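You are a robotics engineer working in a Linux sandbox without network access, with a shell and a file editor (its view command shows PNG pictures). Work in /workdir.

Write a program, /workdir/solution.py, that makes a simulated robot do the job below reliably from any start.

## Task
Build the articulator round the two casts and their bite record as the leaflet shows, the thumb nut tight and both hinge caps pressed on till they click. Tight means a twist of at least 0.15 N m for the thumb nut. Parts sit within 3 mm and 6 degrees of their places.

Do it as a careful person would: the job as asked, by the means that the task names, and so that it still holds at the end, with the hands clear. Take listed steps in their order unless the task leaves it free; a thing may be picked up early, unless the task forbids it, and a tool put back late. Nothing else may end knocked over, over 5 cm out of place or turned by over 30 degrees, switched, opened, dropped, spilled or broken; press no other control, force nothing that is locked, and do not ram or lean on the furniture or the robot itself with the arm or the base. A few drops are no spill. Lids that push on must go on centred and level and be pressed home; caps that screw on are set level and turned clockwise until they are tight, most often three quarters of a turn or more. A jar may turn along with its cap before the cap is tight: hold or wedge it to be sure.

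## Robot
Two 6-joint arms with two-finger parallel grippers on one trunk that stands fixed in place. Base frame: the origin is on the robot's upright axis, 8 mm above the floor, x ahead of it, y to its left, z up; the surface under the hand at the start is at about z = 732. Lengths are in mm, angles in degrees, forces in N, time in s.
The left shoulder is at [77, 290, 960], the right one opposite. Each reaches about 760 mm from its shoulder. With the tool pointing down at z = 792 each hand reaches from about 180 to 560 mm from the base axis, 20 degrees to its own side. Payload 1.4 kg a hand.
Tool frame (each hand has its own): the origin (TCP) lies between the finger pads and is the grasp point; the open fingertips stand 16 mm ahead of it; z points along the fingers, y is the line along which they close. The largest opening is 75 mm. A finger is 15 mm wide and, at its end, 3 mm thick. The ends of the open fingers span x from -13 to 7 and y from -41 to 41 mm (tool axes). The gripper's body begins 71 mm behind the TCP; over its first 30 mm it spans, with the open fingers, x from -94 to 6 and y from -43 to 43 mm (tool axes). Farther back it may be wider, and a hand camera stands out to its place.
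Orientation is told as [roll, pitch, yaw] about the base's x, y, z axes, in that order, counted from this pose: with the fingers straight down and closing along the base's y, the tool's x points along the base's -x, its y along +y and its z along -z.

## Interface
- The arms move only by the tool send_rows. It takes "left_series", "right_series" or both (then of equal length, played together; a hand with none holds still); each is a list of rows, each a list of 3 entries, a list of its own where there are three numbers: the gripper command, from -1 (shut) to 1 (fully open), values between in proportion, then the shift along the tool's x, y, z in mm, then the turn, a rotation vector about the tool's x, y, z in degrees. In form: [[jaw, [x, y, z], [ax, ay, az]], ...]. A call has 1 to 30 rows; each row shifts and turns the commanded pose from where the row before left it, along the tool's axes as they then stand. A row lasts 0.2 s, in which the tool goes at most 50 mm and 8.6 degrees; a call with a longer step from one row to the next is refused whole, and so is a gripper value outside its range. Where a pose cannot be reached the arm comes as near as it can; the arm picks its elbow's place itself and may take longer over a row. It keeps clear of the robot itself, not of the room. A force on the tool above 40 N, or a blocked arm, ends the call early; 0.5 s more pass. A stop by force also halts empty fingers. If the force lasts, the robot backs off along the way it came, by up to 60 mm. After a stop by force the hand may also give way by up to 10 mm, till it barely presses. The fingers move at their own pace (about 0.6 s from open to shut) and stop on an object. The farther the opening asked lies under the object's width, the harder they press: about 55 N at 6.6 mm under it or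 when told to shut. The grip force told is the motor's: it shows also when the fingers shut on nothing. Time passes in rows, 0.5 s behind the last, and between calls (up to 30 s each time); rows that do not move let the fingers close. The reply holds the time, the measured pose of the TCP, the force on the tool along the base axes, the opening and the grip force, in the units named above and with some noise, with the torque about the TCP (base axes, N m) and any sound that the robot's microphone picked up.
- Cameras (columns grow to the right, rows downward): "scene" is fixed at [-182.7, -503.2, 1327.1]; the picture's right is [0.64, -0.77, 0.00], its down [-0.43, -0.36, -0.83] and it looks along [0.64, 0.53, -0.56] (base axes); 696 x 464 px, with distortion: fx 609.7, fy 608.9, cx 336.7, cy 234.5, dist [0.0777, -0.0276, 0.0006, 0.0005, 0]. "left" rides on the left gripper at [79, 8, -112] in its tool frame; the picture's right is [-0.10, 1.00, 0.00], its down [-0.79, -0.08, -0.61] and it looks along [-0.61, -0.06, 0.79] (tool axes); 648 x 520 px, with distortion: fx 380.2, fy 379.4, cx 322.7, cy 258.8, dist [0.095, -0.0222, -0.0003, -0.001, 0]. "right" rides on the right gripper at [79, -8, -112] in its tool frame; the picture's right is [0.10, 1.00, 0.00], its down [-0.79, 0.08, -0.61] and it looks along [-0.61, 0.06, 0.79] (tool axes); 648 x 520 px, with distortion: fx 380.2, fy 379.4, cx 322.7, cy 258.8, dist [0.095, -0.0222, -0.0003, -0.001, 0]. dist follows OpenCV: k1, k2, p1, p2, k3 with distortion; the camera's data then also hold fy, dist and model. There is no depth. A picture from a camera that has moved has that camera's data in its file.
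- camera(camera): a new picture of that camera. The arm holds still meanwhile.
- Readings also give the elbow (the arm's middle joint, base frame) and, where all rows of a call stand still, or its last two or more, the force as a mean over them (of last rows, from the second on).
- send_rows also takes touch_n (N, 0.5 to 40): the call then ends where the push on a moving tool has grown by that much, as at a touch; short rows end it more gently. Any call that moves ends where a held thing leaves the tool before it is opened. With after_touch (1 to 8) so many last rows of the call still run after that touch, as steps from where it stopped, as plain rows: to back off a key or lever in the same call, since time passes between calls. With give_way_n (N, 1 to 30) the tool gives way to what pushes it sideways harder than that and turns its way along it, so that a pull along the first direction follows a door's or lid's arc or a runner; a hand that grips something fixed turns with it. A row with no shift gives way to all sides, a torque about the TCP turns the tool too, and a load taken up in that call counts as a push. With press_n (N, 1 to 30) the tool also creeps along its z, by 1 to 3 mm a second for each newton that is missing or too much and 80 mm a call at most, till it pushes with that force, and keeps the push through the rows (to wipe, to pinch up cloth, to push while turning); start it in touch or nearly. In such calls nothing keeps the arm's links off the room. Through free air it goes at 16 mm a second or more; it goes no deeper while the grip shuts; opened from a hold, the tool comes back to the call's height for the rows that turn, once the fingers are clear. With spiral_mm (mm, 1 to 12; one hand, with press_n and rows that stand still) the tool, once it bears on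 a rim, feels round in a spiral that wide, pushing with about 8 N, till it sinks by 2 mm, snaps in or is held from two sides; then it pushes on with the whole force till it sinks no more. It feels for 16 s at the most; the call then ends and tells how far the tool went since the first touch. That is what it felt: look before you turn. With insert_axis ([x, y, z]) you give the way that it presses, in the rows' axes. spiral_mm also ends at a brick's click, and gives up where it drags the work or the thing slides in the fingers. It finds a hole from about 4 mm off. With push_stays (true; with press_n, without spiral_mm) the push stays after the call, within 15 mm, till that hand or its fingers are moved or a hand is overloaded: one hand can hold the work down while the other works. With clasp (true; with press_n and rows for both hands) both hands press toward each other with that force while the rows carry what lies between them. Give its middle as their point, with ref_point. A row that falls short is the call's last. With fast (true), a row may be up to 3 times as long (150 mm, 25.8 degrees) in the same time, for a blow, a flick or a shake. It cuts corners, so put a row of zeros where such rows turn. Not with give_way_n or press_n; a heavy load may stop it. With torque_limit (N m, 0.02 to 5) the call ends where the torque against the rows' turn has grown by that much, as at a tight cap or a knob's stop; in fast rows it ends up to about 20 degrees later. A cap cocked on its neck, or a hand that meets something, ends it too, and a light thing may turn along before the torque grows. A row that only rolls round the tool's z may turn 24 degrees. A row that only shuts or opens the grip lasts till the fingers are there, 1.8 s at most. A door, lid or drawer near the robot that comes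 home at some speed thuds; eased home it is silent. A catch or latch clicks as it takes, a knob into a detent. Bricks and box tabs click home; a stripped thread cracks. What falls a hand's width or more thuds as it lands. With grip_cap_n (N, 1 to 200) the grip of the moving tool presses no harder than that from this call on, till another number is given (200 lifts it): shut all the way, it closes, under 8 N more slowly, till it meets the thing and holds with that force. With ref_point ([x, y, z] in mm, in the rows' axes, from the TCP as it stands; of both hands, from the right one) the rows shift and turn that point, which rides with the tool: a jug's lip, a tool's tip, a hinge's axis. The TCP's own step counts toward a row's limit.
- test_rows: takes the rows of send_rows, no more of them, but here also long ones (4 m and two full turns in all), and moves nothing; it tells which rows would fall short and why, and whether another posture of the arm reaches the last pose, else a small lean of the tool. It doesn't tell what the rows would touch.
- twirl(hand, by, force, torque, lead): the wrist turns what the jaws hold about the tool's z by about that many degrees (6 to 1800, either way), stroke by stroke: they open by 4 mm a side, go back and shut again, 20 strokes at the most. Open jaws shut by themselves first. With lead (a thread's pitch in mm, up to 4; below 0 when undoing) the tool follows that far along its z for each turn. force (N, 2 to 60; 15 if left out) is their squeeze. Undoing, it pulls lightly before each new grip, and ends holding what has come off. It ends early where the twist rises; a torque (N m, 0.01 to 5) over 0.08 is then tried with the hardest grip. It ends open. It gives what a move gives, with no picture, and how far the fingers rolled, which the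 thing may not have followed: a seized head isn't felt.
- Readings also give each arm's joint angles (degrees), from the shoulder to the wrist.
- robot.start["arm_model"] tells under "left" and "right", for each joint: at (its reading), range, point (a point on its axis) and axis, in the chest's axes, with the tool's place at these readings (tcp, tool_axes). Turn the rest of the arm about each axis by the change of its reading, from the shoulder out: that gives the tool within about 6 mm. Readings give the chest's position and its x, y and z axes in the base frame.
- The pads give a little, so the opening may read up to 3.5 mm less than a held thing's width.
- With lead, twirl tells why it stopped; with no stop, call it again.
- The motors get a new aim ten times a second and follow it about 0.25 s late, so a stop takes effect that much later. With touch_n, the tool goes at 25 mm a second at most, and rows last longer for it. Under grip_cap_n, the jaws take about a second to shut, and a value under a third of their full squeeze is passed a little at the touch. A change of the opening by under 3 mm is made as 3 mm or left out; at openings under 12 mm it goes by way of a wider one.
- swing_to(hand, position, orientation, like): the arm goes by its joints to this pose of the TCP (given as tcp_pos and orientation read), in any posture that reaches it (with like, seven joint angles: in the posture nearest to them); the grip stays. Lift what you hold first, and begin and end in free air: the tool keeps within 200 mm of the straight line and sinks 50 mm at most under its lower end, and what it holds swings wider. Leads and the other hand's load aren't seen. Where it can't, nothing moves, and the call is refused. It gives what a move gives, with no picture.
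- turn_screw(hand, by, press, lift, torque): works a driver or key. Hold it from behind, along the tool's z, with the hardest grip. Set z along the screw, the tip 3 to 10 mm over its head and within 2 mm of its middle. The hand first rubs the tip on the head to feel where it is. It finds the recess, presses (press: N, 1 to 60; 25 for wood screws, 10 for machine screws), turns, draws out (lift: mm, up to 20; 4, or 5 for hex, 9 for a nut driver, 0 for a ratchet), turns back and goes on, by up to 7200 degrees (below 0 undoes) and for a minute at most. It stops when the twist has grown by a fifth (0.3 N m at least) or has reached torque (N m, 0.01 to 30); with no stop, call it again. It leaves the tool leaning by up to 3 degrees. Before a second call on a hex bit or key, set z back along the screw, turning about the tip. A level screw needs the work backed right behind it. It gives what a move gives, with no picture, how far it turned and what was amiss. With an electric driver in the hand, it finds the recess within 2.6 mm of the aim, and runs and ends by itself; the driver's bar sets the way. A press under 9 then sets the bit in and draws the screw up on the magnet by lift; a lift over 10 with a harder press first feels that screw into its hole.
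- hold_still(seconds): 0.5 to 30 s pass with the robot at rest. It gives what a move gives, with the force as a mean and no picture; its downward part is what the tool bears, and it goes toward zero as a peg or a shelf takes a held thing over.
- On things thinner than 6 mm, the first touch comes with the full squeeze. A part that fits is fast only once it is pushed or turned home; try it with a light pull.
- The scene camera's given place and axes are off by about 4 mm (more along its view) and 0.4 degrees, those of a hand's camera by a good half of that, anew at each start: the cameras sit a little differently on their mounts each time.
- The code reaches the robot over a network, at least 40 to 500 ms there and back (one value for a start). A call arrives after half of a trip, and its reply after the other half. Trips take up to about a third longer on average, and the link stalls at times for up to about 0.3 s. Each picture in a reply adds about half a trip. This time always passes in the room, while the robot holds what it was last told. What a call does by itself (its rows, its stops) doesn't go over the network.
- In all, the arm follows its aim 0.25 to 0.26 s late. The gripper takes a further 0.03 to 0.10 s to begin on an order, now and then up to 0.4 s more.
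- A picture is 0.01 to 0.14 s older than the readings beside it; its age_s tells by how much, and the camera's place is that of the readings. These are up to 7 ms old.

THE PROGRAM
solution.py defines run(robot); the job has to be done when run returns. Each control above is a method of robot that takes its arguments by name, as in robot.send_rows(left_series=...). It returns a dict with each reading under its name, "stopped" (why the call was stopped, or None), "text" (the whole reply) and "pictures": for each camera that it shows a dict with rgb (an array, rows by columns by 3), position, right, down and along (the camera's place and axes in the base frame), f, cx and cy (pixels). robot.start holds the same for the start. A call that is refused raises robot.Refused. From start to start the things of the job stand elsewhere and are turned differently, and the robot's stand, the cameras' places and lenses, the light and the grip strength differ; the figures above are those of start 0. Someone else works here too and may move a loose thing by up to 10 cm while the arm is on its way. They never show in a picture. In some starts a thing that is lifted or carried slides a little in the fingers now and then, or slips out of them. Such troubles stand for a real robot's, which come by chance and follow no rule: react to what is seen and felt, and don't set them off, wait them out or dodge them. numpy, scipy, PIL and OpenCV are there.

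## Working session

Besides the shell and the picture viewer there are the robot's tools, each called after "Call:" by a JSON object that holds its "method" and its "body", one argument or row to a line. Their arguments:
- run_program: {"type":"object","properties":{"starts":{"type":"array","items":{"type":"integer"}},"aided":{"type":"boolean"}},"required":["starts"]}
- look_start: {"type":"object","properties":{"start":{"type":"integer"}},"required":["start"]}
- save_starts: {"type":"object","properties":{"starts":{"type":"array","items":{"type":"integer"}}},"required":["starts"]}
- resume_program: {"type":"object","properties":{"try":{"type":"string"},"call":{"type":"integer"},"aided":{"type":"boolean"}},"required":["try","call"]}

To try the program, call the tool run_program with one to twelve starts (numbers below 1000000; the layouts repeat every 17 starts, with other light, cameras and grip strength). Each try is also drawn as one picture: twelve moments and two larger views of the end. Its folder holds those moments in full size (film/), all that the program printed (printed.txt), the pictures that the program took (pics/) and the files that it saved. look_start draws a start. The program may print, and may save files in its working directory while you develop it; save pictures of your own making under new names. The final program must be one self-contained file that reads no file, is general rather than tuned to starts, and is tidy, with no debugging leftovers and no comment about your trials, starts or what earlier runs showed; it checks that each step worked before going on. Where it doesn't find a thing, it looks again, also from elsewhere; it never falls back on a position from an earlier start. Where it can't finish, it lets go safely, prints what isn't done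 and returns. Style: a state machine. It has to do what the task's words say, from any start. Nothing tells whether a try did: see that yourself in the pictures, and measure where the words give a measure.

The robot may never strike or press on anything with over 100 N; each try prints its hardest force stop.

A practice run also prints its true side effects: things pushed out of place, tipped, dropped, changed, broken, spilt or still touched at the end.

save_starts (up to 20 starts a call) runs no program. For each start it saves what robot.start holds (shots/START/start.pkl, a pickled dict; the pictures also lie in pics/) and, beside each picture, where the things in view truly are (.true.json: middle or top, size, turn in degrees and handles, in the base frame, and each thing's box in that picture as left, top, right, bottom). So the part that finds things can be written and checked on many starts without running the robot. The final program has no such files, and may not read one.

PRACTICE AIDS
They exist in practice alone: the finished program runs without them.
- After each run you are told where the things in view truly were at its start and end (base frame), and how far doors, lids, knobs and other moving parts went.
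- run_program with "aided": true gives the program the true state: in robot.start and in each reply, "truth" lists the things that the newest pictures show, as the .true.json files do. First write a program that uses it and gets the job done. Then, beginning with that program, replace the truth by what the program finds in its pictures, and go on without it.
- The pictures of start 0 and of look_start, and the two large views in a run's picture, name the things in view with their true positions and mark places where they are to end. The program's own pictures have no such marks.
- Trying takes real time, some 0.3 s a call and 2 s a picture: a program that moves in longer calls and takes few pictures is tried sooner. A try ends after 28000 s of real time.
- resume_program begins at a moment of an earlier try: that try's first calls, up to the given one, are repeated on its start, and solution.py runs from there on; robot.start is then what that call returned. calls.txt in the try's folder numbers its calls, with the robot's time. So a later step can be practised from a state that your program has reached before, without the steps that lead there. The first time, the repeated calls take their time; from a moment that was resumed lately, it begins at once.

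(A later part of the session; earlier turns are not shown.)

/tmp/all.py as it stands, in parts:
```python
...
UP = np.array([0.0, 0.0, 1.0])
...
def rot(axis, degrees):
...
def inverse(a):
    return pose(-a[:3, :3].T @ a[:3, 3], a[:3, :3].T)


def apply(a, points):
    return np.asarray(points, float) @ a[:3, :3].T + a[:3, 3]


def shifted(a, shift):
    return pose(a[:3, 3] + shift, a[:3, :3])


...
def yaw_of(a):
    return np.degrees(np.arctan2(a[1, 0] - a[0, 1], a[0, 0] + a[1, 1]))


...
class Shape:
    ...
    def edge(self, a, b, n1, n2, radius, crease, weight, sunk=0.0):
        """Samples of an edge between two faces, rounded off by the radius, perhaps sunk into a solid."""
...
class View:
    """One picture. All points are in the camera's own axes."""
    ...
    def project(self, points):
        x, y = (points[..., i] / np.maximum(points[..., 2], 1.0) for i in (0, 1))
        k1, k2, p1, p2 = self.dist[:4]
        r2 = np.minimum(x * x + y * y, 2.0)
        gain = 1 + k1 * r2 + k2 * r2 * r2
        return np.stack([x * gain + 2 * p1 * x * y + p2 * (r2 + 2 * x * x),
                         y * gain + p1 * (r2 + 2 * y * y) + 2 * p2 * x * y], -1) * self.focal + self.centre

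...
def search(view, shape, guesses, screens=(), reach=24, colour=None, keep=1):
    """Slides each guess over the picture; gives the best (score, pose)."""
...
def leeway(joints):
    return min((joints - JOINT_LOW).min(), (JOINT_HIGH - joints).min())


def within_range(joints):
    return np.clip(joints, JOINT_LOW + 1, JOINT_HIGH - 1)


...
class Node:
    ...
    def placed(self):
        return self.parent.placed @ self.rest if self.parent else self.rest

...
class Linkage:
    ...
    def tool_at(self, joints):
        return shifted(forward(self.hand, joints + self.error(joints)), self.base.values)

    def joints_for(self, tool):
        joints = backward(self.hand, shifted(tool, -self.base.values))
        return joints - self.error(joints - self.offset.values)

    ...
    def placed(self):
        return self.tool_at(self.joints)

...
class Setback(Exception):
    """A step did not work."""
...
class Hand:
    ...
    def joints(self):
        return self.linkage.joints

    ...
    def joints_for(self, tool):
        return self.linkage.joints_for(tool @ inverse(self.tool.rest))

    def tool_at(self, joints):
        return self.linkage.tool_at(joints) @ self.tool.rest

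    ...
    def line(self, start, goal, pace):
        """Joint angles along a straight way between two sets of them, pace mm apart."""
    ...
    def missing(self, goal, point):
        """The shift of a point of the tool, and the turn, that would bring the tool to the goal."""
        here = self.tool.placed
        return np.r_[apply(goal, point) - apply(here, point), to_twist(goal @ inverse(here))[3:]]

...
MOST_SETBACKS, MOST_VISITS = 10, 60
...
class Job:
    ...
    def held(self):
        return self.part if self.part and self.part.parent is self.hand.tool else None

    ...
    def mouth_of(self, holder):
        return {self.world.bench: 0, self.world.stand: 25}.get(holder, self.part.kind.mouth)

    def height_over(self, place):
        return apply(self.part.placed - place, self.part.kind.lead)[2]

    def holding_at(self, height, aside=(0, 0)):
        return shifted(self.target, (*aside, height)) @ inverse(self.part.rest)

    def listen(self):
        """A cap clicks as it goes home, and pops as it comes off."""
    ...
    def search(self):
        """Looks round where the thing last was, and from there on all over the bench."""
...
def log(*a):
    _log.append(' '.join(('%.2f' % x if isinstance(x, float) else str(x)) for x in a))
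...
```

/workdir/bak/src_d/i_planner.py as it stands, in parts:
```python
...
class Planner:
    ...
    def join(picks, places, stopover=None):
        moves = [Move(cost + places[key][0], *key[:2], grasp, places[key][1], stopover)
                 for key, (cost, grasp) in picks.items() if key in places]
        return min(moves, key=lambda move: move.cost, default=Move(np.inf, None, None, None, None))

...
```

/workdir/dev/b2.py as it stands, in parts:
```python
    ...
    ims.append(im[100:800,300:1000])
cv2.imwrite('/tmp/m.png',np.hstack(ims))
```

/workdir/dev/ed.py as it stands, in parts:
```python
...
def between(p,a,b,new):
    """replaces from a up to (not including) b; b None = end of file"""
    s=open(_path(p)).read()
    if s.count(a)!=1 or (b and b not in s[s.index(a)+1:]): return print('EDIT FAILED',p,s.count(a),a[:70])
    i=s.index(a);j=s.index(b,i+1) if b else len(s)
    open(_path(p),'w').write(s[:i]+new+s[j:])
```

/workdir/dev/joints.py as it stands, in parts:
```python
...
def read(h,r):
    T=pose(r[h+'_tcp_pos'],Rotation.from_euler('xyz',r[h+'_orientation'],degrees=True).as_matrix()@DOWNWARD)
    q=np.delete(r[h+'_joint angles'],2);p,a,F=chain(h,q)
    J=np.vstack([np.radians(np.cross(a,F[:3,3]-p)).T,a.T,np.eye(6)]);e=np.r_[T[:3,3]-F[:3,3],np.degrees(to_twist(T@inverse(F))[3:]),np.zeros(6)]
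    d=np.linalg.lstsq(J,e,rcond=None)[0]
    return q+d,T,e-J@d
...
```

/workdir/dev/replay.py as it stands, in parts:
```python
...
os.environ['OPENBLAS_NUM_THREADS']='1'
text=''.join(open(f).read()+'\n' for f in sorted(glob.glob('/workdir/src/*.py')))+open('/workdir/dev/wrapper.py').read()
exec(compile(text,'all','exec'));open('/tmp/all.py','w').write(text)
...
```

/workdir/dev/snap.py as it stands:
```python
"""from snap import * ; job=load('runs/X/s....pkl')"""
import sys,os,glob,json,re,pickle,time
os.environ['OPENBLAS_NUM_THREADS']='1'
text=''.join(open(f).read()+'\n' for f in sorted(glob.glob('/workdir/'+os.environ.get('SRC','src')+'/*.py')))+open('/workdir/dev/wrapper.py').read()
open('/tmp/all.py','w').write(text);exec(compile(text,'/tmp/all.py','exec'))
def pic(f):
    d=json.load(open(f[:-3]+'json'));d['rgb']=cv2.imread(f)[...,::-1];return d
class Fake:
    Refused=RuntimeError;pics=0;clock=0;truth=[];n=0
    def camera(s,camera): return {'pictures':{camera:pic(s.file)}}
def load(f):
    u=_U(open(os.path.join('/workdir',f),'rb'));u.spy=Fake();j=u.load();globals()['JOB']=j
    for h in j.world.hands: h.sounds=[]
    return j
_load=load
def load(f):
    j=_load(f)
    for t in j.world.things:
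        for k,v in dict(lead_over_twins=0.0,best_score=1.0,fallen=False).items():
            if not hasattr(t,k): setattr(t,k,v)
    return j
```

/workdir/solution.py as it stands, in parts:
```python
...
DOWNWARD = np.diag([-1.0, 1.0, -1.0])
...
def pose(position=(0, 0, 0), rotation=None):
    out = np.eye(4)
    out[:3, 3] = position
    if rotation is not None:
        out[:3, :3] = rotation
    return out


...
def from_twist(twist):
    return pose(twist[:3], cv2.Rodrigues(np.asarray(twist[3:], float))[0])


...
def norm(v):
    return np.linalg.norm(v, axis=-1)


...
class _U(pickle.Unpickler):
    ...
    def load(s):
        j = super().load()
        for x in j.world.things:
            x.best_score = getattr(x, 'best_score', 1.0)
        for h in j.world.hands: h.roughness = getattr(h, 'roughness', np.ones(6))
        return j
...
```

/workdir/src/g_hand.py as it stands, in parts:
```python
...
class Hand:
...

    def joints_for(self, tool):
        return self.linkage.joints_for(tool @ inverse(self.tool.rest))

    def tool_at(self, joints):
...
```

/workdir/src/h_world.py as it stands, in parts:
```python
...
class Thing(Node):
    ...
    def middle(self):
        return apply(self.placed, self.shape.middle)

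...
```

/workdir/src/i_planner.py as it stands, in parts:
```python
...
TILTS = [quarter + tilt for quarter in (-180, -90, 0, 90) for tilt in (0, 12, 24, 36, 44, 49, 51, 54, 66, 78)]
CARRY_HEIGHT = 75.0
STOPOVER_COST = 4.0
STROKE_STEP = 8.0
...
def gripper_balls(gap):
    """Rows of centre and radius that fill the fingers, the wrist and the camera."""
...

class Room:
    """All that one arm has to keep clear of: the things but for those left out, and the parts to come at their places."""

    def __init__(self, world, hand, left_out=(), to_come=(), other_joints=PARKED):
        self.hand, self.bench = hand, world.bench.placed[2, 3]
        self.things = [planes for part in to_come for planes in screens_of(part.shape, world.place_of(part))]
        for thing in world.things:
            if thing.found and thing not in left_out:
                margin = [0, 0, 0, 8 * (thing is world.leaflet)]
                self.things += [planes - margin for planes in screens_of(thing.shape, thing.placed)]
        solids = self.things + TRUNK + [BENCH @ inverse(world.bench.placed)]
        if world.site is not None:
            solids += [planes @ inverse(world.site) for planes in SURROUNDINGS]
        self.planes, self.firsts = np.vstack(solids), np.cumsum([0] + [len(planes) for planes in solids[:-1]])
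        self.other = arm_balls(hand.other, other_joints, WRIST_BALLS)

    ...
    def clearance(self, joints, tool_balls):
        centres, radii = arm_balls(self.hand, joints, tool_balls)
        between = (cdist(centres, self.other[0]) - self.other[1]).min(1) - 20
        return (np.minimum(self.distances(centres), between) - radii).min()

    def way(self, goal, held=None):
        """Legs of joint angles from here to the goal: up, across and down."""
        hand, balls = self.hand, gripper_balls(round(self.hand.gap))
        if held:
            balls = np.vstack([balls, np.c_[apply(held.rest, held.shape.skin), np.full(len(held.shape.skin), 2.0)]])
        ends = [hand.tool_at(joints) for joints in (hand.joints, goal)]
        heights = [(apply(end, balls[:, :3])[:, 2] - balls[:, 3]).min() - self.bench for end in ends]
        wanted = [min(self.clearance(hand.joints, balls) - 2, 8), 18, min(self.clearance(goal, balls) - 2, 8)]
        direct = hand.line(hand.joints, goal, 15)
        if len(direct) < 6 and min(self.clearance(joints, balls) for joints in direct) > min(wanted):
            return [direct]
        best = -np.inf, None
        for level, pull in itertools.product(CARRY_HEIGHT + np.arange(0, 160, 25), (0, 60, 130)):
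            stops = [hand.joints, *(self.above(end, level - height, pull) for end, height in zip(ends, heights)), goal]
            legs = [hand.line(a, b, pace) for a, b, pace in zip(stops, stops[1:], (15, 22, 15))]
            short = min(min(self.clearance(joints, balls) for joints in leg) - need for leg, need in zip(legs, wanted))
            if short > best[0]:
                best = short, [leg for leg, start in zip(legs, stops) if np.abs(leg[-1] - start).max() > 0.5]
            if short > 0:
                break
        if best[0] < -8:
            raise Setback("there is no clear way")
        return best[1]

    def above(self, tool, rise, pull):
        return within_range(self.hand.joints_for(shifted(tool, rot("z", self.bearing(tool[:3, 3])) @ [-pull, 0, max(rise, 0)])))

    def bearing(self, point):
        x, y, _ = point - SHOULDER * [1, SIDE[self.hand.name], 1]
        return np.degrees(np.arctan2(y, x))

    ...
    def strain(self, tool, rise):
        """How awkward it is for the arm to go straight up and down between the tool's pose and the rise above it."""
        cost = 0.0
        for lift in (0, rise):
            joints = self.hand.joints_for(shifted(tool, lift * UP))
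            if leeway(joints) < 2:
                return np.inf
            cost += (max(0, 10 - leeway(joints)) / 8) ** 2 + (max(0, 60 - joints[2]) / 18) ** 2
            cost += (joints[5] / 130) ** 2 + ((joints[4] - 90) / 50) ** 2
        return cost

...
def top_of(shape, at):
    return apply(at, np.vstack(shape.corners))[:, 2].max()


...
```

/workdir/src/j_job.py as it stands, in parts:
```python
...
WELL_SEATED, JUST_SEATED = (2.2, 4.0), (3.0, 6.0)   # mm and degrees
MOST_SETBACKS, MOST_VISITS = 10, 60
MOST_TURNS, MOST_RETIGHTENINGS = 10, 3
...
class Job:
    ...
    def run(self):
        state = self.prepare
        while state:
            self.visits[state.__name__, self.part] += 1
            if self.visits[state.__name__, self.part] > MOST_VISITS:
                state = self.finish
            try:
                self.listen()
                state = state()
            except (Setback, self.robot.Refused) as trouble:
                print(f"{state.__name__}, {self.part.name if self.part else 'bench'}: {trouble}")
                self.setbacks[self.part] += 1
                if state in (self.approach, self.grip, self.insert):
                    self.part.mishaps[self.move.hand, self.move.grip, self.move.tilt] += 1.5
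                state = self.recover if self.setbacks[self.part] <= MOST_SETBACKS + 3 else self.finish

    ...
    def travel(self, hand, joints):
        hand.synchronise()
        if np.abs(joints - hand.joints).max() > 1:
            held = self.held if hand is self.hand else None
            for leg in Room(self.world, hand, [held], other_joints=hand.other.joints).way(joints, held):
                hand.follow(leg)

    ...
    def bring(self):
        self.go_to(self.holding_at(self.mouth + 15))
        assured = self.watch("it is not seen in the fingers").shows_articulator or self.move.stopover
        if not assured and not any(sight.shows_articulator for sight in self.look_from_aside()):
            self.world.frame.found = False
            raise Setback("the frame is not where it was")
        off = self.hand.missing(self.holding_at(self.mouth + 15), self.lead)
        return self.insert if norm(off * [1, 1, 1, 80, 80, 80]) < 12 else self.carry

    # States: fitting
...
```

```bash
cd /workdir && cp bak/solution_final_l.py solution.py; R=runs/053_start4000; awk '/^LOOK_AHEAD upper cast/{f=1} f' $R/log.txt | grep -vE "surprise" | cut -c1-210 | head -36; cat > /tmp/t.py <<'EOF'
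from snap import *
c=pickle.load(open('/workdir/runs/053_start4000/calls.pkl','rb'))
i=next(i for i,(n,k,r) in enumerate(c) if r.get('stopped'))
print(i+1,c[i][2]['text'][:900])
p=[r for n,k,r in c[:i] if 'left_tcp_pos' in r][-1]
T=pose(p['left_tcp_pos'],Rotation.from_euler('xyz',p['left_orientation'],degrees=True).as_matrix()@DOWNWARD)
for j,(g,s,t) in enumerate(c[i][1]['left_series']):
    T=T@from_twist(np.r_[s,np.radians(t)]);print(j+1,T[:3,3].round(0),round(norm(np.array(s)),0),end=' | ')
print()
for n,k,r in c[i:i+4]: print(n,r.get('clock'),r.get('heard'))
EOF
dev/py /tmp/t.py
```

```text
LOOK_AHEAD upper cast #181 t=316 cpu=33
PLAN upper cast #181 t=316 cpu=34
    upper cast left Grip(width=58, level=26, low=20, x=7, yaw=0.0, cost=0.0) tilt 12 cost 1.4 
APPROACH upper cast #181 t=316 cpu=34
    jaws #182 (74.0,) 75.10 0.1 F [ 1.8 -1.2 -1.1]
    follow #183 l 13 [356. 116. 859.] q [ 31.  20. 107.  41.  95.  36.] err [ 0.03 -0.56 -0.32  0.39  0.03  0.12] load [ 0.15 -0.16  0.51 -0.68  0.19  0.04] fr [0.3  1.2  0.63 0.57 0.6  0.67]
    follow #184 l 21 [283. 235. 837.] q [ 17.   0. 137.  40.  76. -78.] err [ 0.06 -0.53  0.19  0.32 -0.01  0.1 ] load [ 0.11  0.13  0.4  -0.79  0.19 -0.02] fr [0.31 0.82 0.54 0.5  0.6  0.68]
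    follow #185 l 9 [407. 198. 833.] q [ 17.  26. 105.  46.  76. -79.] err [ 0.11 -0.23  0.7  -0.3   0.11 -0.27] load [ 0.08  0.26  0.02 -0.62  0.19  0.07] fr [0.32 1.16 0.69 0.55 0.6  0.66]
  look #186 p49 l 0.5s ffra 87/66, itab 95/100, mpla 89/22, lcas 92/31, brec 98/25, ucas 83/100, aarm 51/70, tnut 85/100
GRIP upper cast #186 t=331 cpu=35
    creep #187 [ 1.8  0.4 -1.7 -0.2  0.2  0.6] -> [-0.1  0.8  1.1 -0.1  0.4  0.6] dq [-0.05  0.47  0.   -0.74 -0.12  0.09] F [-2.6  0.3 -0.8]
    follow #188 l 8 [411. 197. 785.] q [ 17.  32. 108.  37.  76. -79.] err [ 0.23  0.09 -0.1  -0.16 -0.   -0.06] load [ 0.    0.15  0.07 -0.49  0.11  0.09] fr [0.34 1.15 0.66 0.52 0.62 0.67]
  look #189 p50 l 0.7s ffra 78/53, itab 93/76, mpla 90/21, lcas 71/31, ucas 82/100, tnut 89/100
    creep #190 [-0.6  1.6 -4.7 -0.   0.1  0.3] -> [ 0.7 -0.5  1.1 -0.7 -0.4  0.3] dq [ 0.14  0.92  0.13 -0.45  0.61 -0.  ] F [-1.4  0.9  0.7]
    jaws #191 (0, 35) 57.80 30.4 F [-2.  -0.2  0.3]
LIFT upper cast #191 t=342 cpu=35
    follow #192 l 5 [408. 200. 799.] q [ 17.  31. 106.  42.  76. -79.] err [-0.06  0.84 -0.12  0.14 -0.03  0.02] load [ 0.   -0.35  0.14 -0.57  0.08  0.09] fr [0.34 1.27 0.65 0.49 0.61 0.67]
  look #193 p51 l 0.7s ffra 84/65, itab 95/100, ucas 68/98, tnut 85/100
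      to target [ -48.2   158.22  -45.02   -0.89    1.01 -101.62]
CARRY upper cast #193 t=344 cpu=36
BRING upper cast #193 t=344 cpu=36
   #194 send_rows {'stopped': 'stopped in row 11 (left hand): the held thing left the tool; the commanded pose is now the measured one', 'heard': 'thud, thud, thud', 'stopped in row 11 (left hand)': 'the held t
  SETBACK Setback('stopped: stopped in row 11 (left hand): the held thing left the tool; the commanded pose is now the measured one')
RECOVER upper cast #194 t=348 cpu=36
    jaws #196 (16.0,) 15.90 0.0 F [-0.4 -0.4  0.3]
    follow #197 l 6 [294. 232. 886.] q [ 18.  -3. 127.  53.  76. -77.] err [-0.05 -0.41  0.42 -0.67 -0.04  0.01] load [ 0.   -0.13 -0.09 -0.2   0.08  0.09] fr [0.34 0.87 0.77 0.61 0.61 0.67]
LOOK_AGAIN upper cast #197 t=352 cpu=36
CHOOSE upper cast #197 t=352 cpu=36
SEARCH upper cast #197 t=352 cpu=36
    jaws #198 (75.0,) 75.10 0.0 F [-0.6  0.  -0.2]
    follow #199 l 9 [ 231.  289. 1008.] q [  8. -18. 111.  81.  85. -28.] err [ 0.1  -0.25  0.12 -0.18  0.25  0.11] load [-0.05  0.01 -0.16 -0.1  -0.06  0.03] fr [0.35 0.69 0.82 0.65 0.58 0.65]
  look #200 p52 l 0.4s ffra 96/75, llea 84/31, ssta 98/70, itab 98/91, mpla 96/57, lcas 97/69, brec 99/100, lpos 94/38, aarm 93/25, tnut 97/100
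    follow #201 l 12 [ 213.  224. 1008.] q [ 21. -17. 111.  81.  91.  34.] err [-0.12 -0.05  0.01  0.1   0.05 -0.07] load [ 0.02  0.03 -0.16 -0.13 -0.09  0.07] fr [0.37 0.69 0.82 0.64 0.57 0.66]
  look #202 p53 l 0.4s ffra 95/60, llea 87/29, ssta 98/28, itab 99/100, mpla 90/43, lcas 92/47, brec 96/53, tnut 96/100
    follow #203 l 9 [ 308.  396. 1013.] q [-20. -13. 108.  60.  90.   0.] err [ 0.28  0.28  0.05 -0.13  0.14  0.37] load [-0.13 -0.12 -0.19 -0.06 -0.13 -0.13] fr [0.4  0.74 0.89 0.73 0.56 0.71]
    follow #204 r 25 [186. 139. 980.] q [ 74.  35.  57.  71. 100.  32.] err [-0.33  0.53 -1.22  0.78 -0.41 -0.24] load [ 0.13 -0.33  0.43 -0.45  0.3   0.09] fr [0.38 1.12 0.83 0.64 0.59 0.7 ]
194 clock: 347.8
left_tcp_pos: [293.1, 227.2, 860.1]
left_orientation: [-0.7, -13.7, -95.6]
left_ft_force: [1.8, -0.2, 0.1]
left_torque: [0.0, -0.03, 0.02]
left_finger_gap: 24.8
left_grip_force: 0.2
left_joint angles: [18.0, 0.2, 0.0, 131.5, 46.1, 76.4, -77.5]
left_elbow: [80.0, 294.0, 1224.1]
right_tcp_pos: [315.4, -391.7, 1021.8]
right_orientation: [0.1, -25.2, -20.0]
right_ft_force: [1.1, 0.4, 0.5]
right_torque: [0.0, 0.04, -0.04]
right_finger_gap: 75.1
right_grip_force: 0.0
right_joint angles: [-19.8, -13.1, 0.0, 107.5, 60.4, 90.0, 0.2]
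right_elbow: [22.1, -285.9, 1217.0]
left joints allow a turn about the tool's z of: [30.0, -210.0]
chest position: [0.0, -0.1, 960.0]
chest axes: [[1.0, 0.0, 0.0], [0.0, 1.0, 0.0], [0.0, 0.0, 1.0]]
heard: thud, thud, thud
stopped in row 11 (left hand): the held thing left the tool; the commanded pose is now the measured one
1 [406. 196. 800.] 5.0 | 2 [393. 199. 807.] 15.0 | 3 [380. 202. 812.] 14.0 | 4 [364. 207. 818.] 18.0 | 5 [351. 211. 824.] 14.0 | 6 [339. 215. 830.] 14.0 | 7 [326. 218. 835.] 14.0 | 8 [314. 222. 841.] 14.0 | 9 [302. 225. 847.] 14.0 | 10 [289. 229. 853.] 14.0 | 11 [277. 233. 858.] 14.0 | 12 [277. 233. 858.] 0.0 | 13 [277. 233. 858.] 0.0 | 14 [280. 233. 858.] 3.0 | 
send_rows 347.8 thud, thud, thud
swing_to 348.6 None
send_rows 349.9 None
send_rows 352.5 None
```

```bash
cd /workdir && cat dev/drops.py; cat dev/x_slip.py; ls -d runs/0{31,37,42,43,44,46,47,50,51,53}* | wc -l; sed -n 120,135p dev/wrapper.py
```

```text
"""list of the drop cases of run 024: (run, call, part name, [(call, hand, file, truth)])"""
from snap import *
TRUE={'incisal table':'incisal table','mounting plate':'mounting plate','lower cast':'yellow lower cast','bite record':'bite record','upper cast':'green upper cast','left post':'fork post','right post':'fork post','arm':'articulator arm','thumb nut':'thumb nut','left cap':'hinge cap','right cap':'hinge cap','incisal pin':'incisal pin'}
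def sights(f,limit=2):
    """replays the calls after a snapshot; yields (job, Sight, truth list, call)"""
    d=os.path.dirname(f);n=int(os.path.basename(f)[1:5]);calls=pickle.load(open(d+'/calls.pkl','rb'))
    first=int(open(d+'/log.txt').readline().split('#')[1].split()[0])
    files=[f for f in sorted(glob.glob(d+'/pics/*.png'),key=lambda f:int(os.path.basename(f).split('_')[0])) if '/000_' not in f]
    files=files[-sum(c[0]=='camera' for c in calls):]
    j=load(f);w=j.world;k=sum(c[0]=='camera' for c in calls[:n-first]);got=0
    for i,(what,a,rep) in list(enumerate(calls))[n-first:]:
        w.robot.n=first+i+1
        if what!='camera': getattr(w,a.get('hand') or ('left' if 'left_series' in a else 'right')).take(rep);continue
        w.robot.file=files[k];k+=1;h=getattr(w,a['camera']);yield j,Sight(w,h,h.picture()),rep.get('truth',[]),first+i+1
        got+=1
        if got==limit: return
# test harness: lets parts slip out on the way (first carry of the chosen parts)
import random
SLIP_P = {}
SLIP_ALL = 0.45
_travel = Job.travel
def travel(self, hand, joints):
    part = self.held if hand is self.hand else None
    if part and not hasattr(part, 'slipped'):
        rng = random.Random(int(self.world.frame.middle[0] * 1000) + len(part.name)); part.slipped = rng.random() < SLIP_P.get(part.name.split()[-1], SLIP_ALL)
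        if part.slipped:
            hand.synchronise(); path = np.vstack(Room(self.world, hand, [part]).way(joints, part)); path = path[:rng.randint(1, len(path))]
            if len(path) > 6: hand.follow(path[:-5])
            rows = [r for q in list(path[-5:]) + [path[-1]] * 2 for r in hand.rows_to(q + hand.load)]
            for r in rows[-4:]: r[0] = 2 * min(hand.gap + 6, 75) / 75 - 1
            hand.take(self.robot.send_rows(**{hand.name + '_series': rows})); hand.set_jaws(0)
            print('DROP', part.name, (part.middle - self.world.frame.middle).round())
            raise Setback('slip')
    _travel(self, hand, joints)
Job.travel = travel
49
    try:
        if RESUME:
            u = _U(open(RESUME, 'rb')); u.spy = spy; JOB = u.load()
            n, name = os.path.basename(RESUME)[1:-4].split('_', 1); spy.n = int(n)
            JOB.prepare = getattr(JOB, name)
        else: JOB = Job(spy)
        JOB.run()
    except Exception: log(traceback.format_exc()); print(traceback.format_exc()[-700:])
    open('log.txt', 'w').write('\n'.join(_log) + '\n'); pickle.dump(spy.calls, open('calls.pkl', 'wb'))
    print('calls %d pics %d clock %.0f cpu %.0f' % (spy.n, spy.pics, spy.clock, time.process_time() - _T0))
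```

```bash
cd /workdir && cat > dev/bounce.py <<'EOF'
"""how far dropped parts travelled: from the TCP at the drop to where the search found them"""
from snap import *
rows=[]
for run in sorted(glob.glob('/workdir/runs/0[2-5]*')):
    if int(run.split('/')[-1][:3])<28 or not os.path.exists(run+'/log.txt') or not os.path.exists(run+'/calls.pkl'): continue
    L=open(run+'/log.txt').read().split('\n')
    if not any("Setback('slip')" in l or 'left the tool' in l for l in L): continue
    first=int(L[0].split('#')[1].split()[0]);calls=pickle.load(open(run+'/calls.pkl','rb'))
    fr=[l for l in L if l.startswith('    frame True')]
    if not fr: continue
    frame=np.array(re.search(r'\[(.*)\]',fr[0]).group(1).split(),float);fy=float(fr[0].split()[-2])+90
    for i,l in enumerate(L):
        if l.startswith('  SETBACK') and ("'slip'" in l or 'left the tool' in l):
            m=re.match(r'RECOVER ([a-z ]+) #(\d+)',L[i+1])
            if not m: continue
            name,n=m.group(1),int(m.group(2));what,k,rep=calls[n-first-1];h='left' if 'left_series' in k else 'right'
            tcp=np.array(rep[h+'_tcp_pos']);end=None
            for l2 in L[i+1:]:
                if l2.startswith('    now'):
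                    if 'True' in l2: end=np.array(re.search(r'\[(.*)\]',l2).group(1).split(),float);break
                if l2.startswith(('APPROACH','FINISH')): break
            R=rot('z',fy).T;a=R@(tcp-frame)+[0,0,14]
            rows.append((name.split()[-1] if 'cast' not in name else name,a,None if end is None else R@(end-tcp),run.split('/')[-1],'real' if 'left the' in l else '',l2.startswith('FINISH')))
for name in sorted({r[0] for r in rows}):
    print(name,'; '.join('h%.0f x%.0f:%s%s'%(r[1][2],r[1][0],'LOST' if r[5] else '?' if r[2] is None else '%.0f'%norm(r[2][:2]),'*' if r[4] else '') for r in sorted((r for r in rows if r[0]==name),key=lambda r:r[1][2])))
pickle.dump(rows,open('/tmp/bounce.pkl','wb'))
EOF
dev/py dev/bounce.py
```

```text
python3.13: can't open file '/workdir/dev/dev/bounce.py': [Errno 2] No such file or directory
```

```bash
cd /workdir && dev/py bounce.py; cat > /tmp/t2.py <<'EOF'
from snap import *
# top-down redraw of survey pictures, in the frame's axes, to see the bench's front edge
outs=[]
for run in ['053_start4000','053_start4002','053_start4006','042_start1002']:
    d='/workdir/runs/'+run;f=sorted(glob.glob(d+'/s*_choose.pkl'))[0];w=load(f).world
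    p=pic(d+'/pics/000_scene.png');v=View(p)
    x,y=np.mgrid[150:-330:-1.5,600:-600:-1.5].astype(np.float32)
    px=v.project(apply(inverse(v.told)@w.site,np.stack([x,y,0*x],-1))).astype(np.float32)
    im=cv2.remap(np.ascontiguousarray(p['rgb'][...,::-1]),px[...,0],px[...,1],cv2.INTER_LINEAR)
    for X in (-100,-150,-200,-250): cv2.line(im,(0,int((150-X)/1.5)),(im.shape[1],int((150-X)/1.5)),(0,255,255),1);cv2.putText(im,str(X),(3,int((150-X)/1.5)-2),0,.4,(0,255,255))
    cv2.putText(im,run+' frame x %.0f'%w.site[0,3],(60,14),0,.5,(0,255,255));outs.append(im)
cv2.imwrite('/tmp/m.png',np.vstack([np.hstack(outs[:2]),np.hstack(outs[2:])]))
EOF
dev/py /tmp/t2.py
```

```text
arm h44 x-48:12*; h61 x-84:7; h69 x-62:28; h81 x-54:20; h95 x-44:18; h98 x-18:13*; h157 x46:13; h160 x-71:46; h164 x12:121; h165 x-24:13; h189 x10:232
cap h58 x-119:31; h70 x-80:5; h136 x-29:35; h140 x-120:LOST; h147 x187:14; h158 x-13:16; h165 x-6:48; h165 x199:122; h168 x-43:50; h180 x32:48; h184 x1:186
lower cast h49 x-155:?; h54 x55:20*; h62 x69:11*; h62 x-59:21; h68 x-68:6; h84 x62:13; h112 x-18:102*; h113 x28:244; h114 x-129:10; h116 x12:54; h119 x9:66; h120 x-46:14; h124 x34:158; h124 x-6:73
nut h74 x-27:18; h130 x-132:51*; h134 x-76:9*; h137 x-43:34; h142 x2:84; h171 x52:23; h176 x-120:41
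pin h180 x19:119; h187 x108:37; h226 x-59:32*; h241 x6:42*; h258 x-63:23; h261 x-63:39
plate h52 x21:11; h54 x-125:8*; h58 x-113:10*; h76 x-122:12; h91 x3:21; h95 x1:27; h95 x-11:7; h101 x-69:39; h104 x-107:23; h107 x18:7; h108 x-100:5*; h111 x-42:54
post h44 x-118:34*; h102 x-85:21*; h109 x-9:19*; h147 x30:194; h148 x68:96; h158 x31:27; h158 x112:47; h172 x37:102; h173 x34:291; h173 x7:80; h176 x36:455; h179 x17:84; h181 x-8:116; h202 x79:33
record h31 x139:6*; h75 x-121:38; h91 x-19:25; h94 x-89:60; h94 x-190:29; h96 x-93:27; h97 x-84:25; h107 x-118:LOST; h114 x-6:56; h116 x-122:42; h133 x47:17
table h63 x157:44; h75 x-52:11; h85 x-63:73; h97 x-64:55; h98 x-33:19; h99 x-70:32; h103 x-63:103; h107 x-51:130
upper cast h90 x-3:6; h112 x-14:164; h116 x-100:161; h117 x-152:LOST*; h120 x-50:21; h126 x-89:47; h128 x-37:166; h129 x4:304
```

View /tmp/m.png

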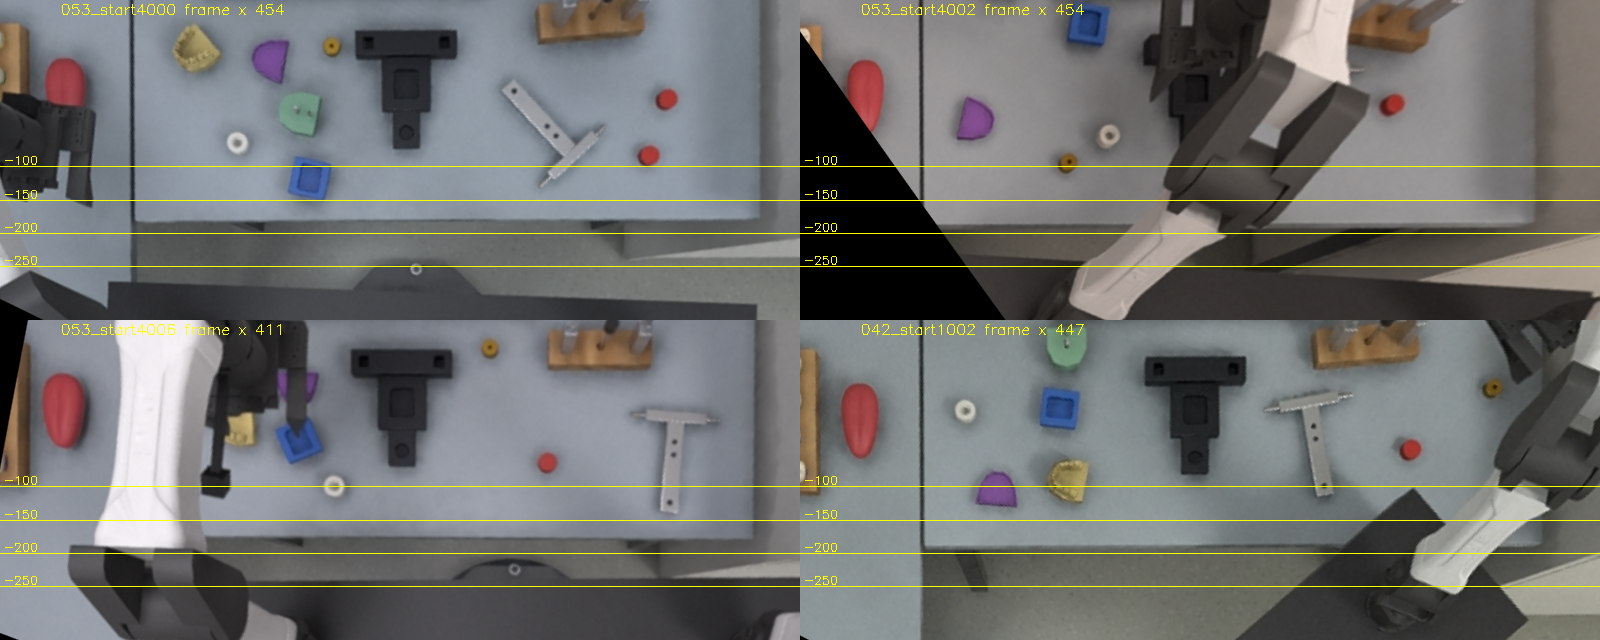

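```bash
cd /workdir && cat dev/ed.py; python3 - <<'EOF'
def sub(p,old,new):
    p='/workdir/src/'+p;t=open(p).read();assert t.count(old)==1,(t.count(old),old);open(p,'w').write(t.replace(old,new))
sub('i_planner.py','''CARRY_HEIGHT = 75.0
''','''TRAVEL_HEIGHT = 75.0
PULLS, INROADS = (0, 60, 130), (-50, -100)      # mm by which a way may bend toward the shoulder, or away from the bench's edge
BENCH_EDGE = -180.0                             # in the frame's axes
''')
sub('i_planner.py','''        self.hand, self.bench = hand, world.bench.placed[2, 3]
''','''        self.world, self.hand, self.bench = world, hand, world.bench.placed[2, 3]
''')
sub('i_planner.py','''        ends = [hand.tool_at(joints) for joints in (hand.joints, goal)]
        heights = [(apply(end, balls[:, :3])[:, 2] - balls[:, 3]).min() - self.bench for end in ends]
        wanted =''','''        wanted =''')
sub('i_planner.py','''        for level, pull in itertools.product(CARRY_HEIGHT + np.arange(0, 160, 25), (0, 60, 130)):
            stops = [hand.joints, *(self.above(end, level - height, pull) for end, height in zip(ends, heights)), goal]
            legs =''','''        for stops in self.routes(goal, balls, held):
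            legs =''')
sub('i_planner.py','''    def above(self, tool, rise, pull):
        return within_range(self.hand.joints_for(shifted(tool, rot("z", self.bearing(tool[:3, 3])) @ [-pull, 0, max(rise, 0)])))
''','''    def routes(self, goal, balls, held):
        """The corners of the ways to try, the best first. All of them pass over a loose part wherever it may lie."""
        def above(joints, level, pull):
            tool = self.hand.tool_at(joints)
            rise = max(level - (apply(tool, balls[:, :3])[:, 2] - balls[:, 3]).min(), 0)
            heading = self.bearing(tool[:3, 3]) if pull in PULLS else yaw_of(self.world.site)
            return within_range(self.hand.joints_for(shifted(tool, rot("z", heading) @ [-pull, 0, rise])))

        start, lowest, pulls = self.hand.joints, self.bench + TRAVEL_HEIGHT, zip(PULLS, PULLS)
        if held:
            tops = [top_of(part.shape, part.placed) + 15 if part.found else lowest
                    for part in self.world.parts if not part.found or part.loose]
            lowest, pulls = min(max(self.bench + 35, self.bench, *tops), lowest), itertools.product(PULLS + INROADS, PULLS)
        routes = ([start, above(start, level, first), above(goal, level, last), goal]
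                  for level, (first, last) in itertools.product(np.arange(lowest, self.bench + 240, 25), pulls))
        return sorted(routes, key=lambda stops: self.peril(stops, held)) if held else routes

    def peril(self, stops, held):
        """Adds up along a way how easily the part would go over the bench's edge: it bounces the farther, the deeper it falls."""
        on_bench, total = inverse(self.world.site), 0.0
        for a, b in zip(stops, stops[1:]):
            here, there = (apply(on_bench @ self.hand.tool_at(joints) @ held.rest, held.shape.middle) for joints in (a, b))
            x, _, height = np.linspace(here, there, 9).T
            chances = np.exp(-2 * (x - BENCH_EDGE) / np.maximum(height, 10))
            total += max(norm(there - here), 4 * np.abs(b - a).max()) * (0.02 + chances.mean())
        return total
''')
EOF
cat > dev/way_test.py <<'EOF'
"""dev/py way_test.py RUNPREFIX..: plans each carry from the lift snapshots; writes /tmp/ways_SRC.pkl"""
from snap import *
out={}
for run in sorted(sum([glob.glob(f'/workdir/runs/{r}*') for r in sys.argv[1:]],[])):
    for f in sorted(glob.glob(run+'/s*_lift.pkl')):
        j=load(f);w=j.world;h=j.hand;p=j.part
        holder,rest=j.move.origin
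        up=j.mouth_of(holder)+25-j.height_over(holder.placed@rest)
        if up<12: continue
        h.linkage.joints=within_range(h.joints_for(shifted(h.tool.placed,(up-5)*UP)))
        t=time.process_time();room=Room(w,h,[p],other_joints=h.other.joints)
        try: legs=room.way(h.joints_for(j.holding_at(j.mouth+15)),p)
        except Setback: out[f]=None;continue
        t=time.process_time()-t
        path=np.vstack([np.vstack([leg,[leg[-1]]*5]) for leg in legs])
        at=np.array([apply(inverse(w.site)@h.tool_at(q)@p.rest,p.shape.middle) for q in path])
        balls=np.vstack([gripper_balls(round(h.gap)),np.c_[apply(p.rest,p.shape.skin),np.full(len(p.shape.skin),2.0)]])
        clear=np.array([room.clearance(q,balls) for q in path])
        out[f]=dict(name=p.name,at=at,t=t,clear=clear,path=path,legs=[len(l) for l in legs])
pickle.dump(out,open('/tmp/ways_%s.pkl'%os.environ.get('SRC','src').split('/')[-1],'wb'))
EOF
cat > dev/way_cmp.py <<'EOF'
import pickle,numpy as np,collections
A,B=[pickle.load(open(f'/tmp/ways_{s}.pkl','rb')) for s in ('src_l','src')]
def ch(w): return np.minimum(np.exp(-2*(w['at'][:,0]+180)/w['at'][:,2]),2)
print('no way',sum(a is None for a in A.values()),sum(b is None for b in B.values()),'of',len(A))
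by=collections.defaultdict(list)
for f in A:
    if A[f] and B[f]:
        r=[[ch(w).mean(),ch(w).max(),len(w['at']),w['at'][:,2].mean(),w['t'],w['path'][:,2].min(),np.median(w['clear'])] for w in (A[f],B[f])]
        by[A[f]['name']].append(r);by['ALL'].append(r)
print('name n | mean chance, max chance, rows, height, cpu, min J3, median clearance (old>new)')
for n,r in by.items():
    m=np.mean(r,0);print('%-15s %3d | %.3f>%.3f  %.2f>%.2f  %.0f>%.0f  %.0f>%.0f  %.2f>%.2f  %.0f>%.0f  %.0f>%.0f'%(n,len(r),*m.T.ravel()))
r=np.array(by['ALL']);print('max cpu',r[:,:,4].max(0),'J3<35',(r[:,:,5]<35).sum(0))
for f in sorted((f for f in B if B[f]),key=lambda f:-ch(B[f]).mean())[:12]:
    w=B[f];print(f[14:],w['name'],'%.2f>%.2f'%(ch(A[f]).mean(),ch(w).mean()),w['at'][np.r_[0,np.cumsum(np.array(w['legs'])+5)-1]].round().astype(int).tolist())
EOF
RUNS="046 050 051 053 043 044 042"; (SRC=bak/src_l dev/py way_test.py $RUNS &  dev/py way_test.py $RUNS; wait); python3 dev/way_cmp.py
```

```text
def _path(p): return '/workdir/'+(p if '/' in p else 'src/'+p)+('' if p.endswith('.py') else '.py')
def sub(p,a,b):
    s=open(_path(p)).read()
    if s.count(a)!=1: return print('EDIT FAILED',p,s.count(a),a[:70])
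    open(_path(p),'w').write(s.replace(a,b))
def between(p,a,b,new):
    """replaces from a up to (not including) b; b None = end of file"""
    s=open(_path(p)).read()
    if s.count(a)!=1 or (b and b not in s[s.index(a)+1:]): return print('EDIT FAILED',p,s.count(a),a[:70])
    i=s.index(a);j=s.index(b,i+1) if b else len(s)
    open(_path(p),'w').write(s[:i]+new+s[j:])
no way 0 0 of 475
name n | mean chance, max chance, rows, height, cpu, min J3, median clearance (old>new)
incisal table    41 | 0.098>0.039  0.22>0.10  34>38  77>74  0.02>0.11  70>66  47>44
ALL             475 | 0.122>0.050  0.28>0.10  40>40  112>111  0.08>0.40  63>55  37>36
mounting plate   39 | 0.033>0.014  0.09>0.03  33>35  76>76  0.02>0.11  61>60  38>34
lower cast       39 | 0.069>0.023  0.18>0.05  39>43  90>87  0.03>0.12  61>56  43>41
bite record      41 | 0.152>0.028  0.41>0.06  49>45  87>94  0.07>0.18  64>52  42>39
upper cast       38 | 0.172>0.046  0.41>0.09  47>40  107>117  0.06>0.33  73>58  42>38
left post        52 | 0.060>0.040  0.12>0.08  38>37  138>132  0.11>0.82  48>44  31>27
right post       48 | 0.089>0.041  0.21>0.10  41>43  116>101  0.05>0.42  66>61  40>29
arm              48 | 0.166>0.083  0.30>0.13  41>38  122>127  0.18>0.74  64>55  29>34
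thumb nut        34 | 0.228>0.080  0.50>0.15  41>41  130>129  0.11>0.39  69>59  28>30
left cap         36 | 0.153>0.052  0.41>0.10  45>44  130>128  0.15>0.60  58>47  32>37
right cap        30 | 0.089>0.041  0.20>0.08  39>40  129>117  0.13>0.39  59>50  38>35
incisal pin      29 | 0.206>0.139  0.39>0.28  40>40  151>160  0.04>0.34  65>49  37>42
max cpu [0.49107263 3.3476444 ] J3<35 [ 22 101]
043_start60/s1534_lift.pkl incisal pin 0.34>0.33 [[-83, -27, 103], [-110, -66, 122], [-98, -50, 189], [-63, -1, 189]]
042_start36/s0359_lift.pkl thumb nut 0.55>0.23 [[-174, -68, 40], [-83, -69, 146], [-40, 36, 149], [9, 1, 149]]
051_start3005/s0868_lift.pkl incisal pin 0.23>0.22 [[-57, -139, 35], [-57, -139, 44], [-100, -45, 186], [-62, 2, 186]]
043_start52/s0691_lift.pkl arm 0.23>0.20 [[-115, 66, 42], [-115, 66, 51], [-114, 67, 148], [-1, 1, 148]]
042_start1023/s0954_lift.pkl incisal pin 0.25>0.19 [[40, -185, 124], [40, -185, 197], [-62, 0, 197], [-62, 0, 188]]
043_start52/s1065_lift.pkl left cap 0.36>0.18 [[-159, -193, 36], [-92, -160, 137], [64, 54, 197], [64, 54, 146]]
053_start4002/s0807_lift.pkl incisal pin 0.22>0.17 [[95, -269, 117], [42, -275, 194], [-60, 1, 194], [-60, 1, 185]]
046_start62/s1491_lift.pkl incisal pin 0.39>0.17 [[-95, -126, 31], [-4, -126, 47], [-93, -52, 189], [-62, 0, 190]]
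042_start1002/s0821_lift.pkl incisal pin 0.22>0.16 [[103, -257, 124], [103, -257, 196], [-64, 0, 196], [-64, 0, 187]]
043_start52/s1421_lift.pkl incisal pin 0.23>0.16 [[93, -247, 119], [93, -247, 196], [-63, 6, 196], [-63, 6, 188]]
042_start1070/s0881_lift.pkl incisal pin 0.21>0.16 [[105, -255, 122], [105, -255, 194], [-62, 2, 195], [-62, 2, 186]]
042_start1067/s0778_lift.pkl incisal pin 0.21>0.16 [[113, -317, 122], [113, -318, 194], [-63, 0, 194], [-62, 0, 186]]
```

```bash
cd /workdir && cat > /tmp/e.py <<'EOF'
from ed import *
between('i_planner','TRAVEL_HEIGHT = 75.0','STOPOVER_COST =','''OVER_LOW, OVER_TALL = 35.0, 75.0    # heights over the bench that clear the low and the tall loose parts
PULLS = (0, 60, 130)                # mm by which a way may bend toward the shoulder
BENCH_EDGE = -180.0                 # in the frame's axes
''')
between('i_planner','    def routes(','    def bearing(','''    def routes(self, goal, balls, held):
        """The corners of the ways to try, the best first. A pull below zero leads away from the bench's edge."""
        def above(joints, level, pull):
            tool = self.hand.tool_at(joints)
            rise = max(self.bench + level - (apply(tool, balls[:, :3])[:, 2] - balls[:, 3]).min(), 0)
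            heading = yaw_of(self.world.site) if pull < 0 else self.bearing(tool[:3, 3])
            return within_range(self.hand.joints_for(shifted(tool, rot("z", heading) @ [-pull, 0, rise])))

        start, lowest, pulls = self.hand.joints, OVER_TALL, zip(PULLS, PULLS)
        if held:
            ahead = apply(inverse(self.world.site), held.middle)[0]
            pulls = itertools.product([*PULLS, *(ahead - line for line in (-50, 10) if ahead < line - 15)], PULLS)
            if all(part.found and not (part.loose and part.middle[2] > self.bench + 10) for part in self.world.parts):
                lowest = OVER_LOW
        routes = ([start, above(start, level, first), above(goal, level, last), goal]
                  for level, (first, last) in itertools.product(np.arange(lowest, 240, 25), pulls))
        return sorted(routes, key=lambda stops: self.peril(stops, held)) if held else routes

    def peril(self, stops, held):
        """How easily the part would go over the bench's edge on this way; the deeper it falls, the farther it bounces."""
        back, total = inverse(self.world.site), 0.0
        middles = [apply(back @ self.hand.tool_at(joints) @ held.rest, held.shape.middle) for joints in stops]
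        for here, there, step in zip(middles, middles[1:], np.diff(stops, axis=0)):
            ahead, _, height = np.linspace(here, there, 9).T
            chances = np.exp(2 * (BENCH_EDGE - ahead) / np.maximum(height, 10))
            total += max(norm(there - here), 4 * np.abs(step).max()) * (0.02 + chances.mean())
        return total

''')
sub('g_hand','''    def joints_for(self, tool):
        return self.linkage.joints_for(tool @ inverse(self.tool.rest))
''','''    def is_at(self, joints):
        return np.abs(joints - self.joints).max() <= 1

    def joints_for(self, tool):
        return self.linkage.joints_for(tool @ inverse(self.tool.rest))
''')
sub('j_job','''        if np.abs(joints - hand.joints).max() > 1:
''','''        if not hand.is_at(joints):
''')
sub('j_job','''        off = self.hand.missing(self.holding_at(self.mouth + 15), self.lead)
        return self.insert if norm(off * [1, 1, 1, 80, 80, 80]) < 12 else self.carry
''','''        goal = self.holding_at(self.mouth + 15)
        near = norm(self.hand.missing(goal, self.lead) * [1, 1, 1, 80, 80, 80]) < 12
        return self.insert if near or self.hand.is_at(self.hand.joints_for(goal)) else self.carry
''')
sub('j_job','''        state = self.prepare
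        while state:
            self.visits[state.__name__, self.part] += 1
            if self.visits[state.__name__, self.part] > MOST_VISITS:
                state = self.finish
            try:
                self.listen()
                state = state()
''','''        state, trail = self.prepare, collections.deque(maxlen=10)
        while state:
            trail.append((state.__name__, self.part))
            self.visits[trail[-1]] += 1
            if self.visits[trail[-1]] > MOST_VISITS:
                print(f"{state.__name__}: tried too often")
                state = self.finish
            try:
                self.listen()
                if state != self.finish and len(trail) == trail.maxlen and len(set(trail)) <= 2:
                    raise Setback("it gets no further")
                state = state()
''')
EOF
dev/py /tmp/e.py; RUNS="046 050 051 053 043 044 042"; dev/py way_test.py $RUNS; python3 dev/way_cmp.py | head -21
```

```text
no way 0 0 of 475
name n | mean chance, max chance, rows, height, cpu, min J3, median clearance (old>new)
incisal table    41 | 0.098>0.037  0.22>0.10  34>39  77>75  0.02>0.08  70>64  47>43
ALL             475 | 0.122>0.052  0.28>0.10  40>40  112>112  0.08>0.24  63>56  37>36
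mounting plate   39 | 0.033>0.016  0.09>0.03  33>35  76>78  0.02>0.07  61>60  38>38
lower cast       39 | 0.069>0.022  0.18>0.05  39>42  90>89  0.03>0.08  61>57  43>42
bite record      41 | 0.152>0.026  0.41>0.06  49>45  87>95  0.07>0.10  64>52  42>39
upper cast       38 | 0.172>0.051  0.41>0.09  47>39  107>122  0.06>0.19  73>64  42>40
left post        52 | 0.060>0.044  0.12>0.08  38>36  138>136  0.11>0.40  48>46  31>28
right post       48 | 0.089>0.044  0.21>0.11  41>42  116>101  0.05>0.23  66>62  40>30
arm              48 | 0.166>0.092  0.30>0.14  41>37  122>129  0.18>0.57  64>55  29>34
thumb nut        34 | 0.228>0.077  0.50>0.15  41>40  130>124  0.11>0.25  69>64  28>30
left cap         36 | 0.153>0.053  0.41>0.11  45>44  130>125  0.15>0.40  58>49  32>35
right cap        30 | 0.089>0.040  0.20>0.08  39>39  129>118  0.13>0.24  59>51  38>36
incisal pin      29 | 0.206>0.148  0.39>0.28  40>38  151>163  0.04>0.17  65>54  37>44
max cpu [0.49107263 2.00575365] J3<35 [22 78]
043_start60/s1534_lift.pkl incisal pin 0.34>0.33 [[-83, -27, 103], [-110, -66, 122], [-98, -50, 189], [-63, -1, 189]]
051_start3005/s0868_lift.pkl incisal pin 0.23>0.22 [[-57, -139, 35], [-57, -139, 44], [-100, -45, 186], [-62, 2, 186]]
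043_start52/s0691_lift.pkl arm 0.23>0.20 [[-115, 66, 42], [-115, 66, 51], [-114, 67, 148], [-1, 1, 148]]
042_start1023/s0954_lift.pkl incisal pin 0.25>0.19 [[40, -185, 124], [40, -185, 197], [-62, 0, 197], [-62, 0, 188]]
042_start36/s0359_lift.pkl thumb nut 0.55>0.18 [[-172, -68, 39], [-50, -69, 146], [-40, 36, 149], [9, 1, 149]]
```

```bash
cd /workdir && cat > /tmp/e.py <<'EOF'
from ed import *
sub('j_job','''                if state != self.finish and len(trail) == trail.maxlen and len(set(trail)) <= 2:
''','''                if state in (self.lift, self.bring) and trail.count(trail[-1]) > MOST_REPEATS:
''')
sub('j_job','collections.deque(maxlen=10)','collections.deque(maxlen=2 * MOST_REPEATS + 1)')
sub('j_job','MOST_SETBACKS, MOST_VISITS = 10, 60','MOST_REPEATS, MOST_SETBACKS, MOST_VISITS = 5, 10, 60')
sub('i_planner','''        return sorted(routes, key=lambda stops: self.peril(stops, held)) if held else routes
''','''        return sorted(routes, key=lambda stops: self.peril(stops, held) + 5 * sum(map(stretch, stops))) if held else routes
''')
sub('i_planner','''            cost += (max(0, 10 - leeway(joints)) / 8) ** 2 + (max(0, 60 - joints[2]) / 18) ** 2
''','''            cost += (max(0, 10 - leeway(joints)) / 8) ** 2 + stretch(joints)
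''')
sub('i_planner','''class Room:
''','''def stretch(joints):
    """The cost of an elbow that is nearly straight."""
    return (max(0, 60 - joints[2]) / 18) ** 2


class Room:
''')
EOF
dev/py /tmp/e.py; RUNS="046 050 051 053 043 044 042"; dev/py way_test.py $RUNS; python3 dev/way_cmp.py | head -16; python3 - <<'EOF'
import glob,re,collections
c=collections.Counter()
for f in glob.glob('/workdir/runs/0[345]*/log.txt'):
    s=''.join({'LIFT':'L','CARRY':'','BRING':'B'}.get(m,'.') for m in re.findall(r'^([A-Z_]+) ',open(f).read(),re.M))
    for m in re.findall('L+|B+',s): c[m[0],len(m)]+=1
print(sorted(c.items()))
EOF
```

```text
no way 0 0 of 475
name n | mean chance, max chance, rows, height, cpu, min J3, median clearance (old>new)
incisal table    41 | 0.098>0.038  0.22>0.10  34>39  77>75  0.02>0.08  70>64  47>44
ALL             475 | 0.122>0.055  0.28>0.11  40>39  112>112  0.08>0.26  63>59  37>36
mounting plate   39 | 0.033>0.016  0.09>0.03  33>35  76>77  0.02>0.08  61>61  38>38
lower cast       39 | 0.069>0.023  0.18>0.05  39>42  90>89  0.03>0.08  61>58  43>43
bite record      41 | 0.152>0.029  0.41>0.06  49>44  87>95  0.07>0.11  64>56  42>40
upper cast       38 | 0.172>0.052  0.41>0.09  47>39  107>122  0.06>0.20  73>65  42>41
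left post        52 | 0.060>0.046  0.12>0.08  38>36  138>134  0.11>0.46  48>48  31>28
right post       48 | 0.089>0.045  0.21>0.11  41>42  116>100  0.05>0.24  66>63  40>29
arm              48 | 0.166>0.099  0.30>0.16  41>37  122>128  0.18>0.61  64>60  29>35
thumb nut        34 | 0.228>0.077  0.50>0.14  41>41  130>124  0.11>0.27  69>66  28>30
left cap         36 | 0.153>0.060  0.41>0.13  45>42  130>127  0.15>0.44  58>54  32>35
right cap        30 | 0.089>0.041  0.20>0.08  39>39  129>118  0.13>0.30  59>53  38>36
incisal pin      29 | 0.206>0.156  0.39>0.29  40>37  151>164  0.04>0.18  65>59  37>46
max cpu [0.49107263 2.11578228] J3<35 [22 43]
[(('B', 1), 807), (('B', 2), 10), (('B', 3), 2), (('L', 1), 751), (('L', 2), 49), (('L', 3), 5)]
```

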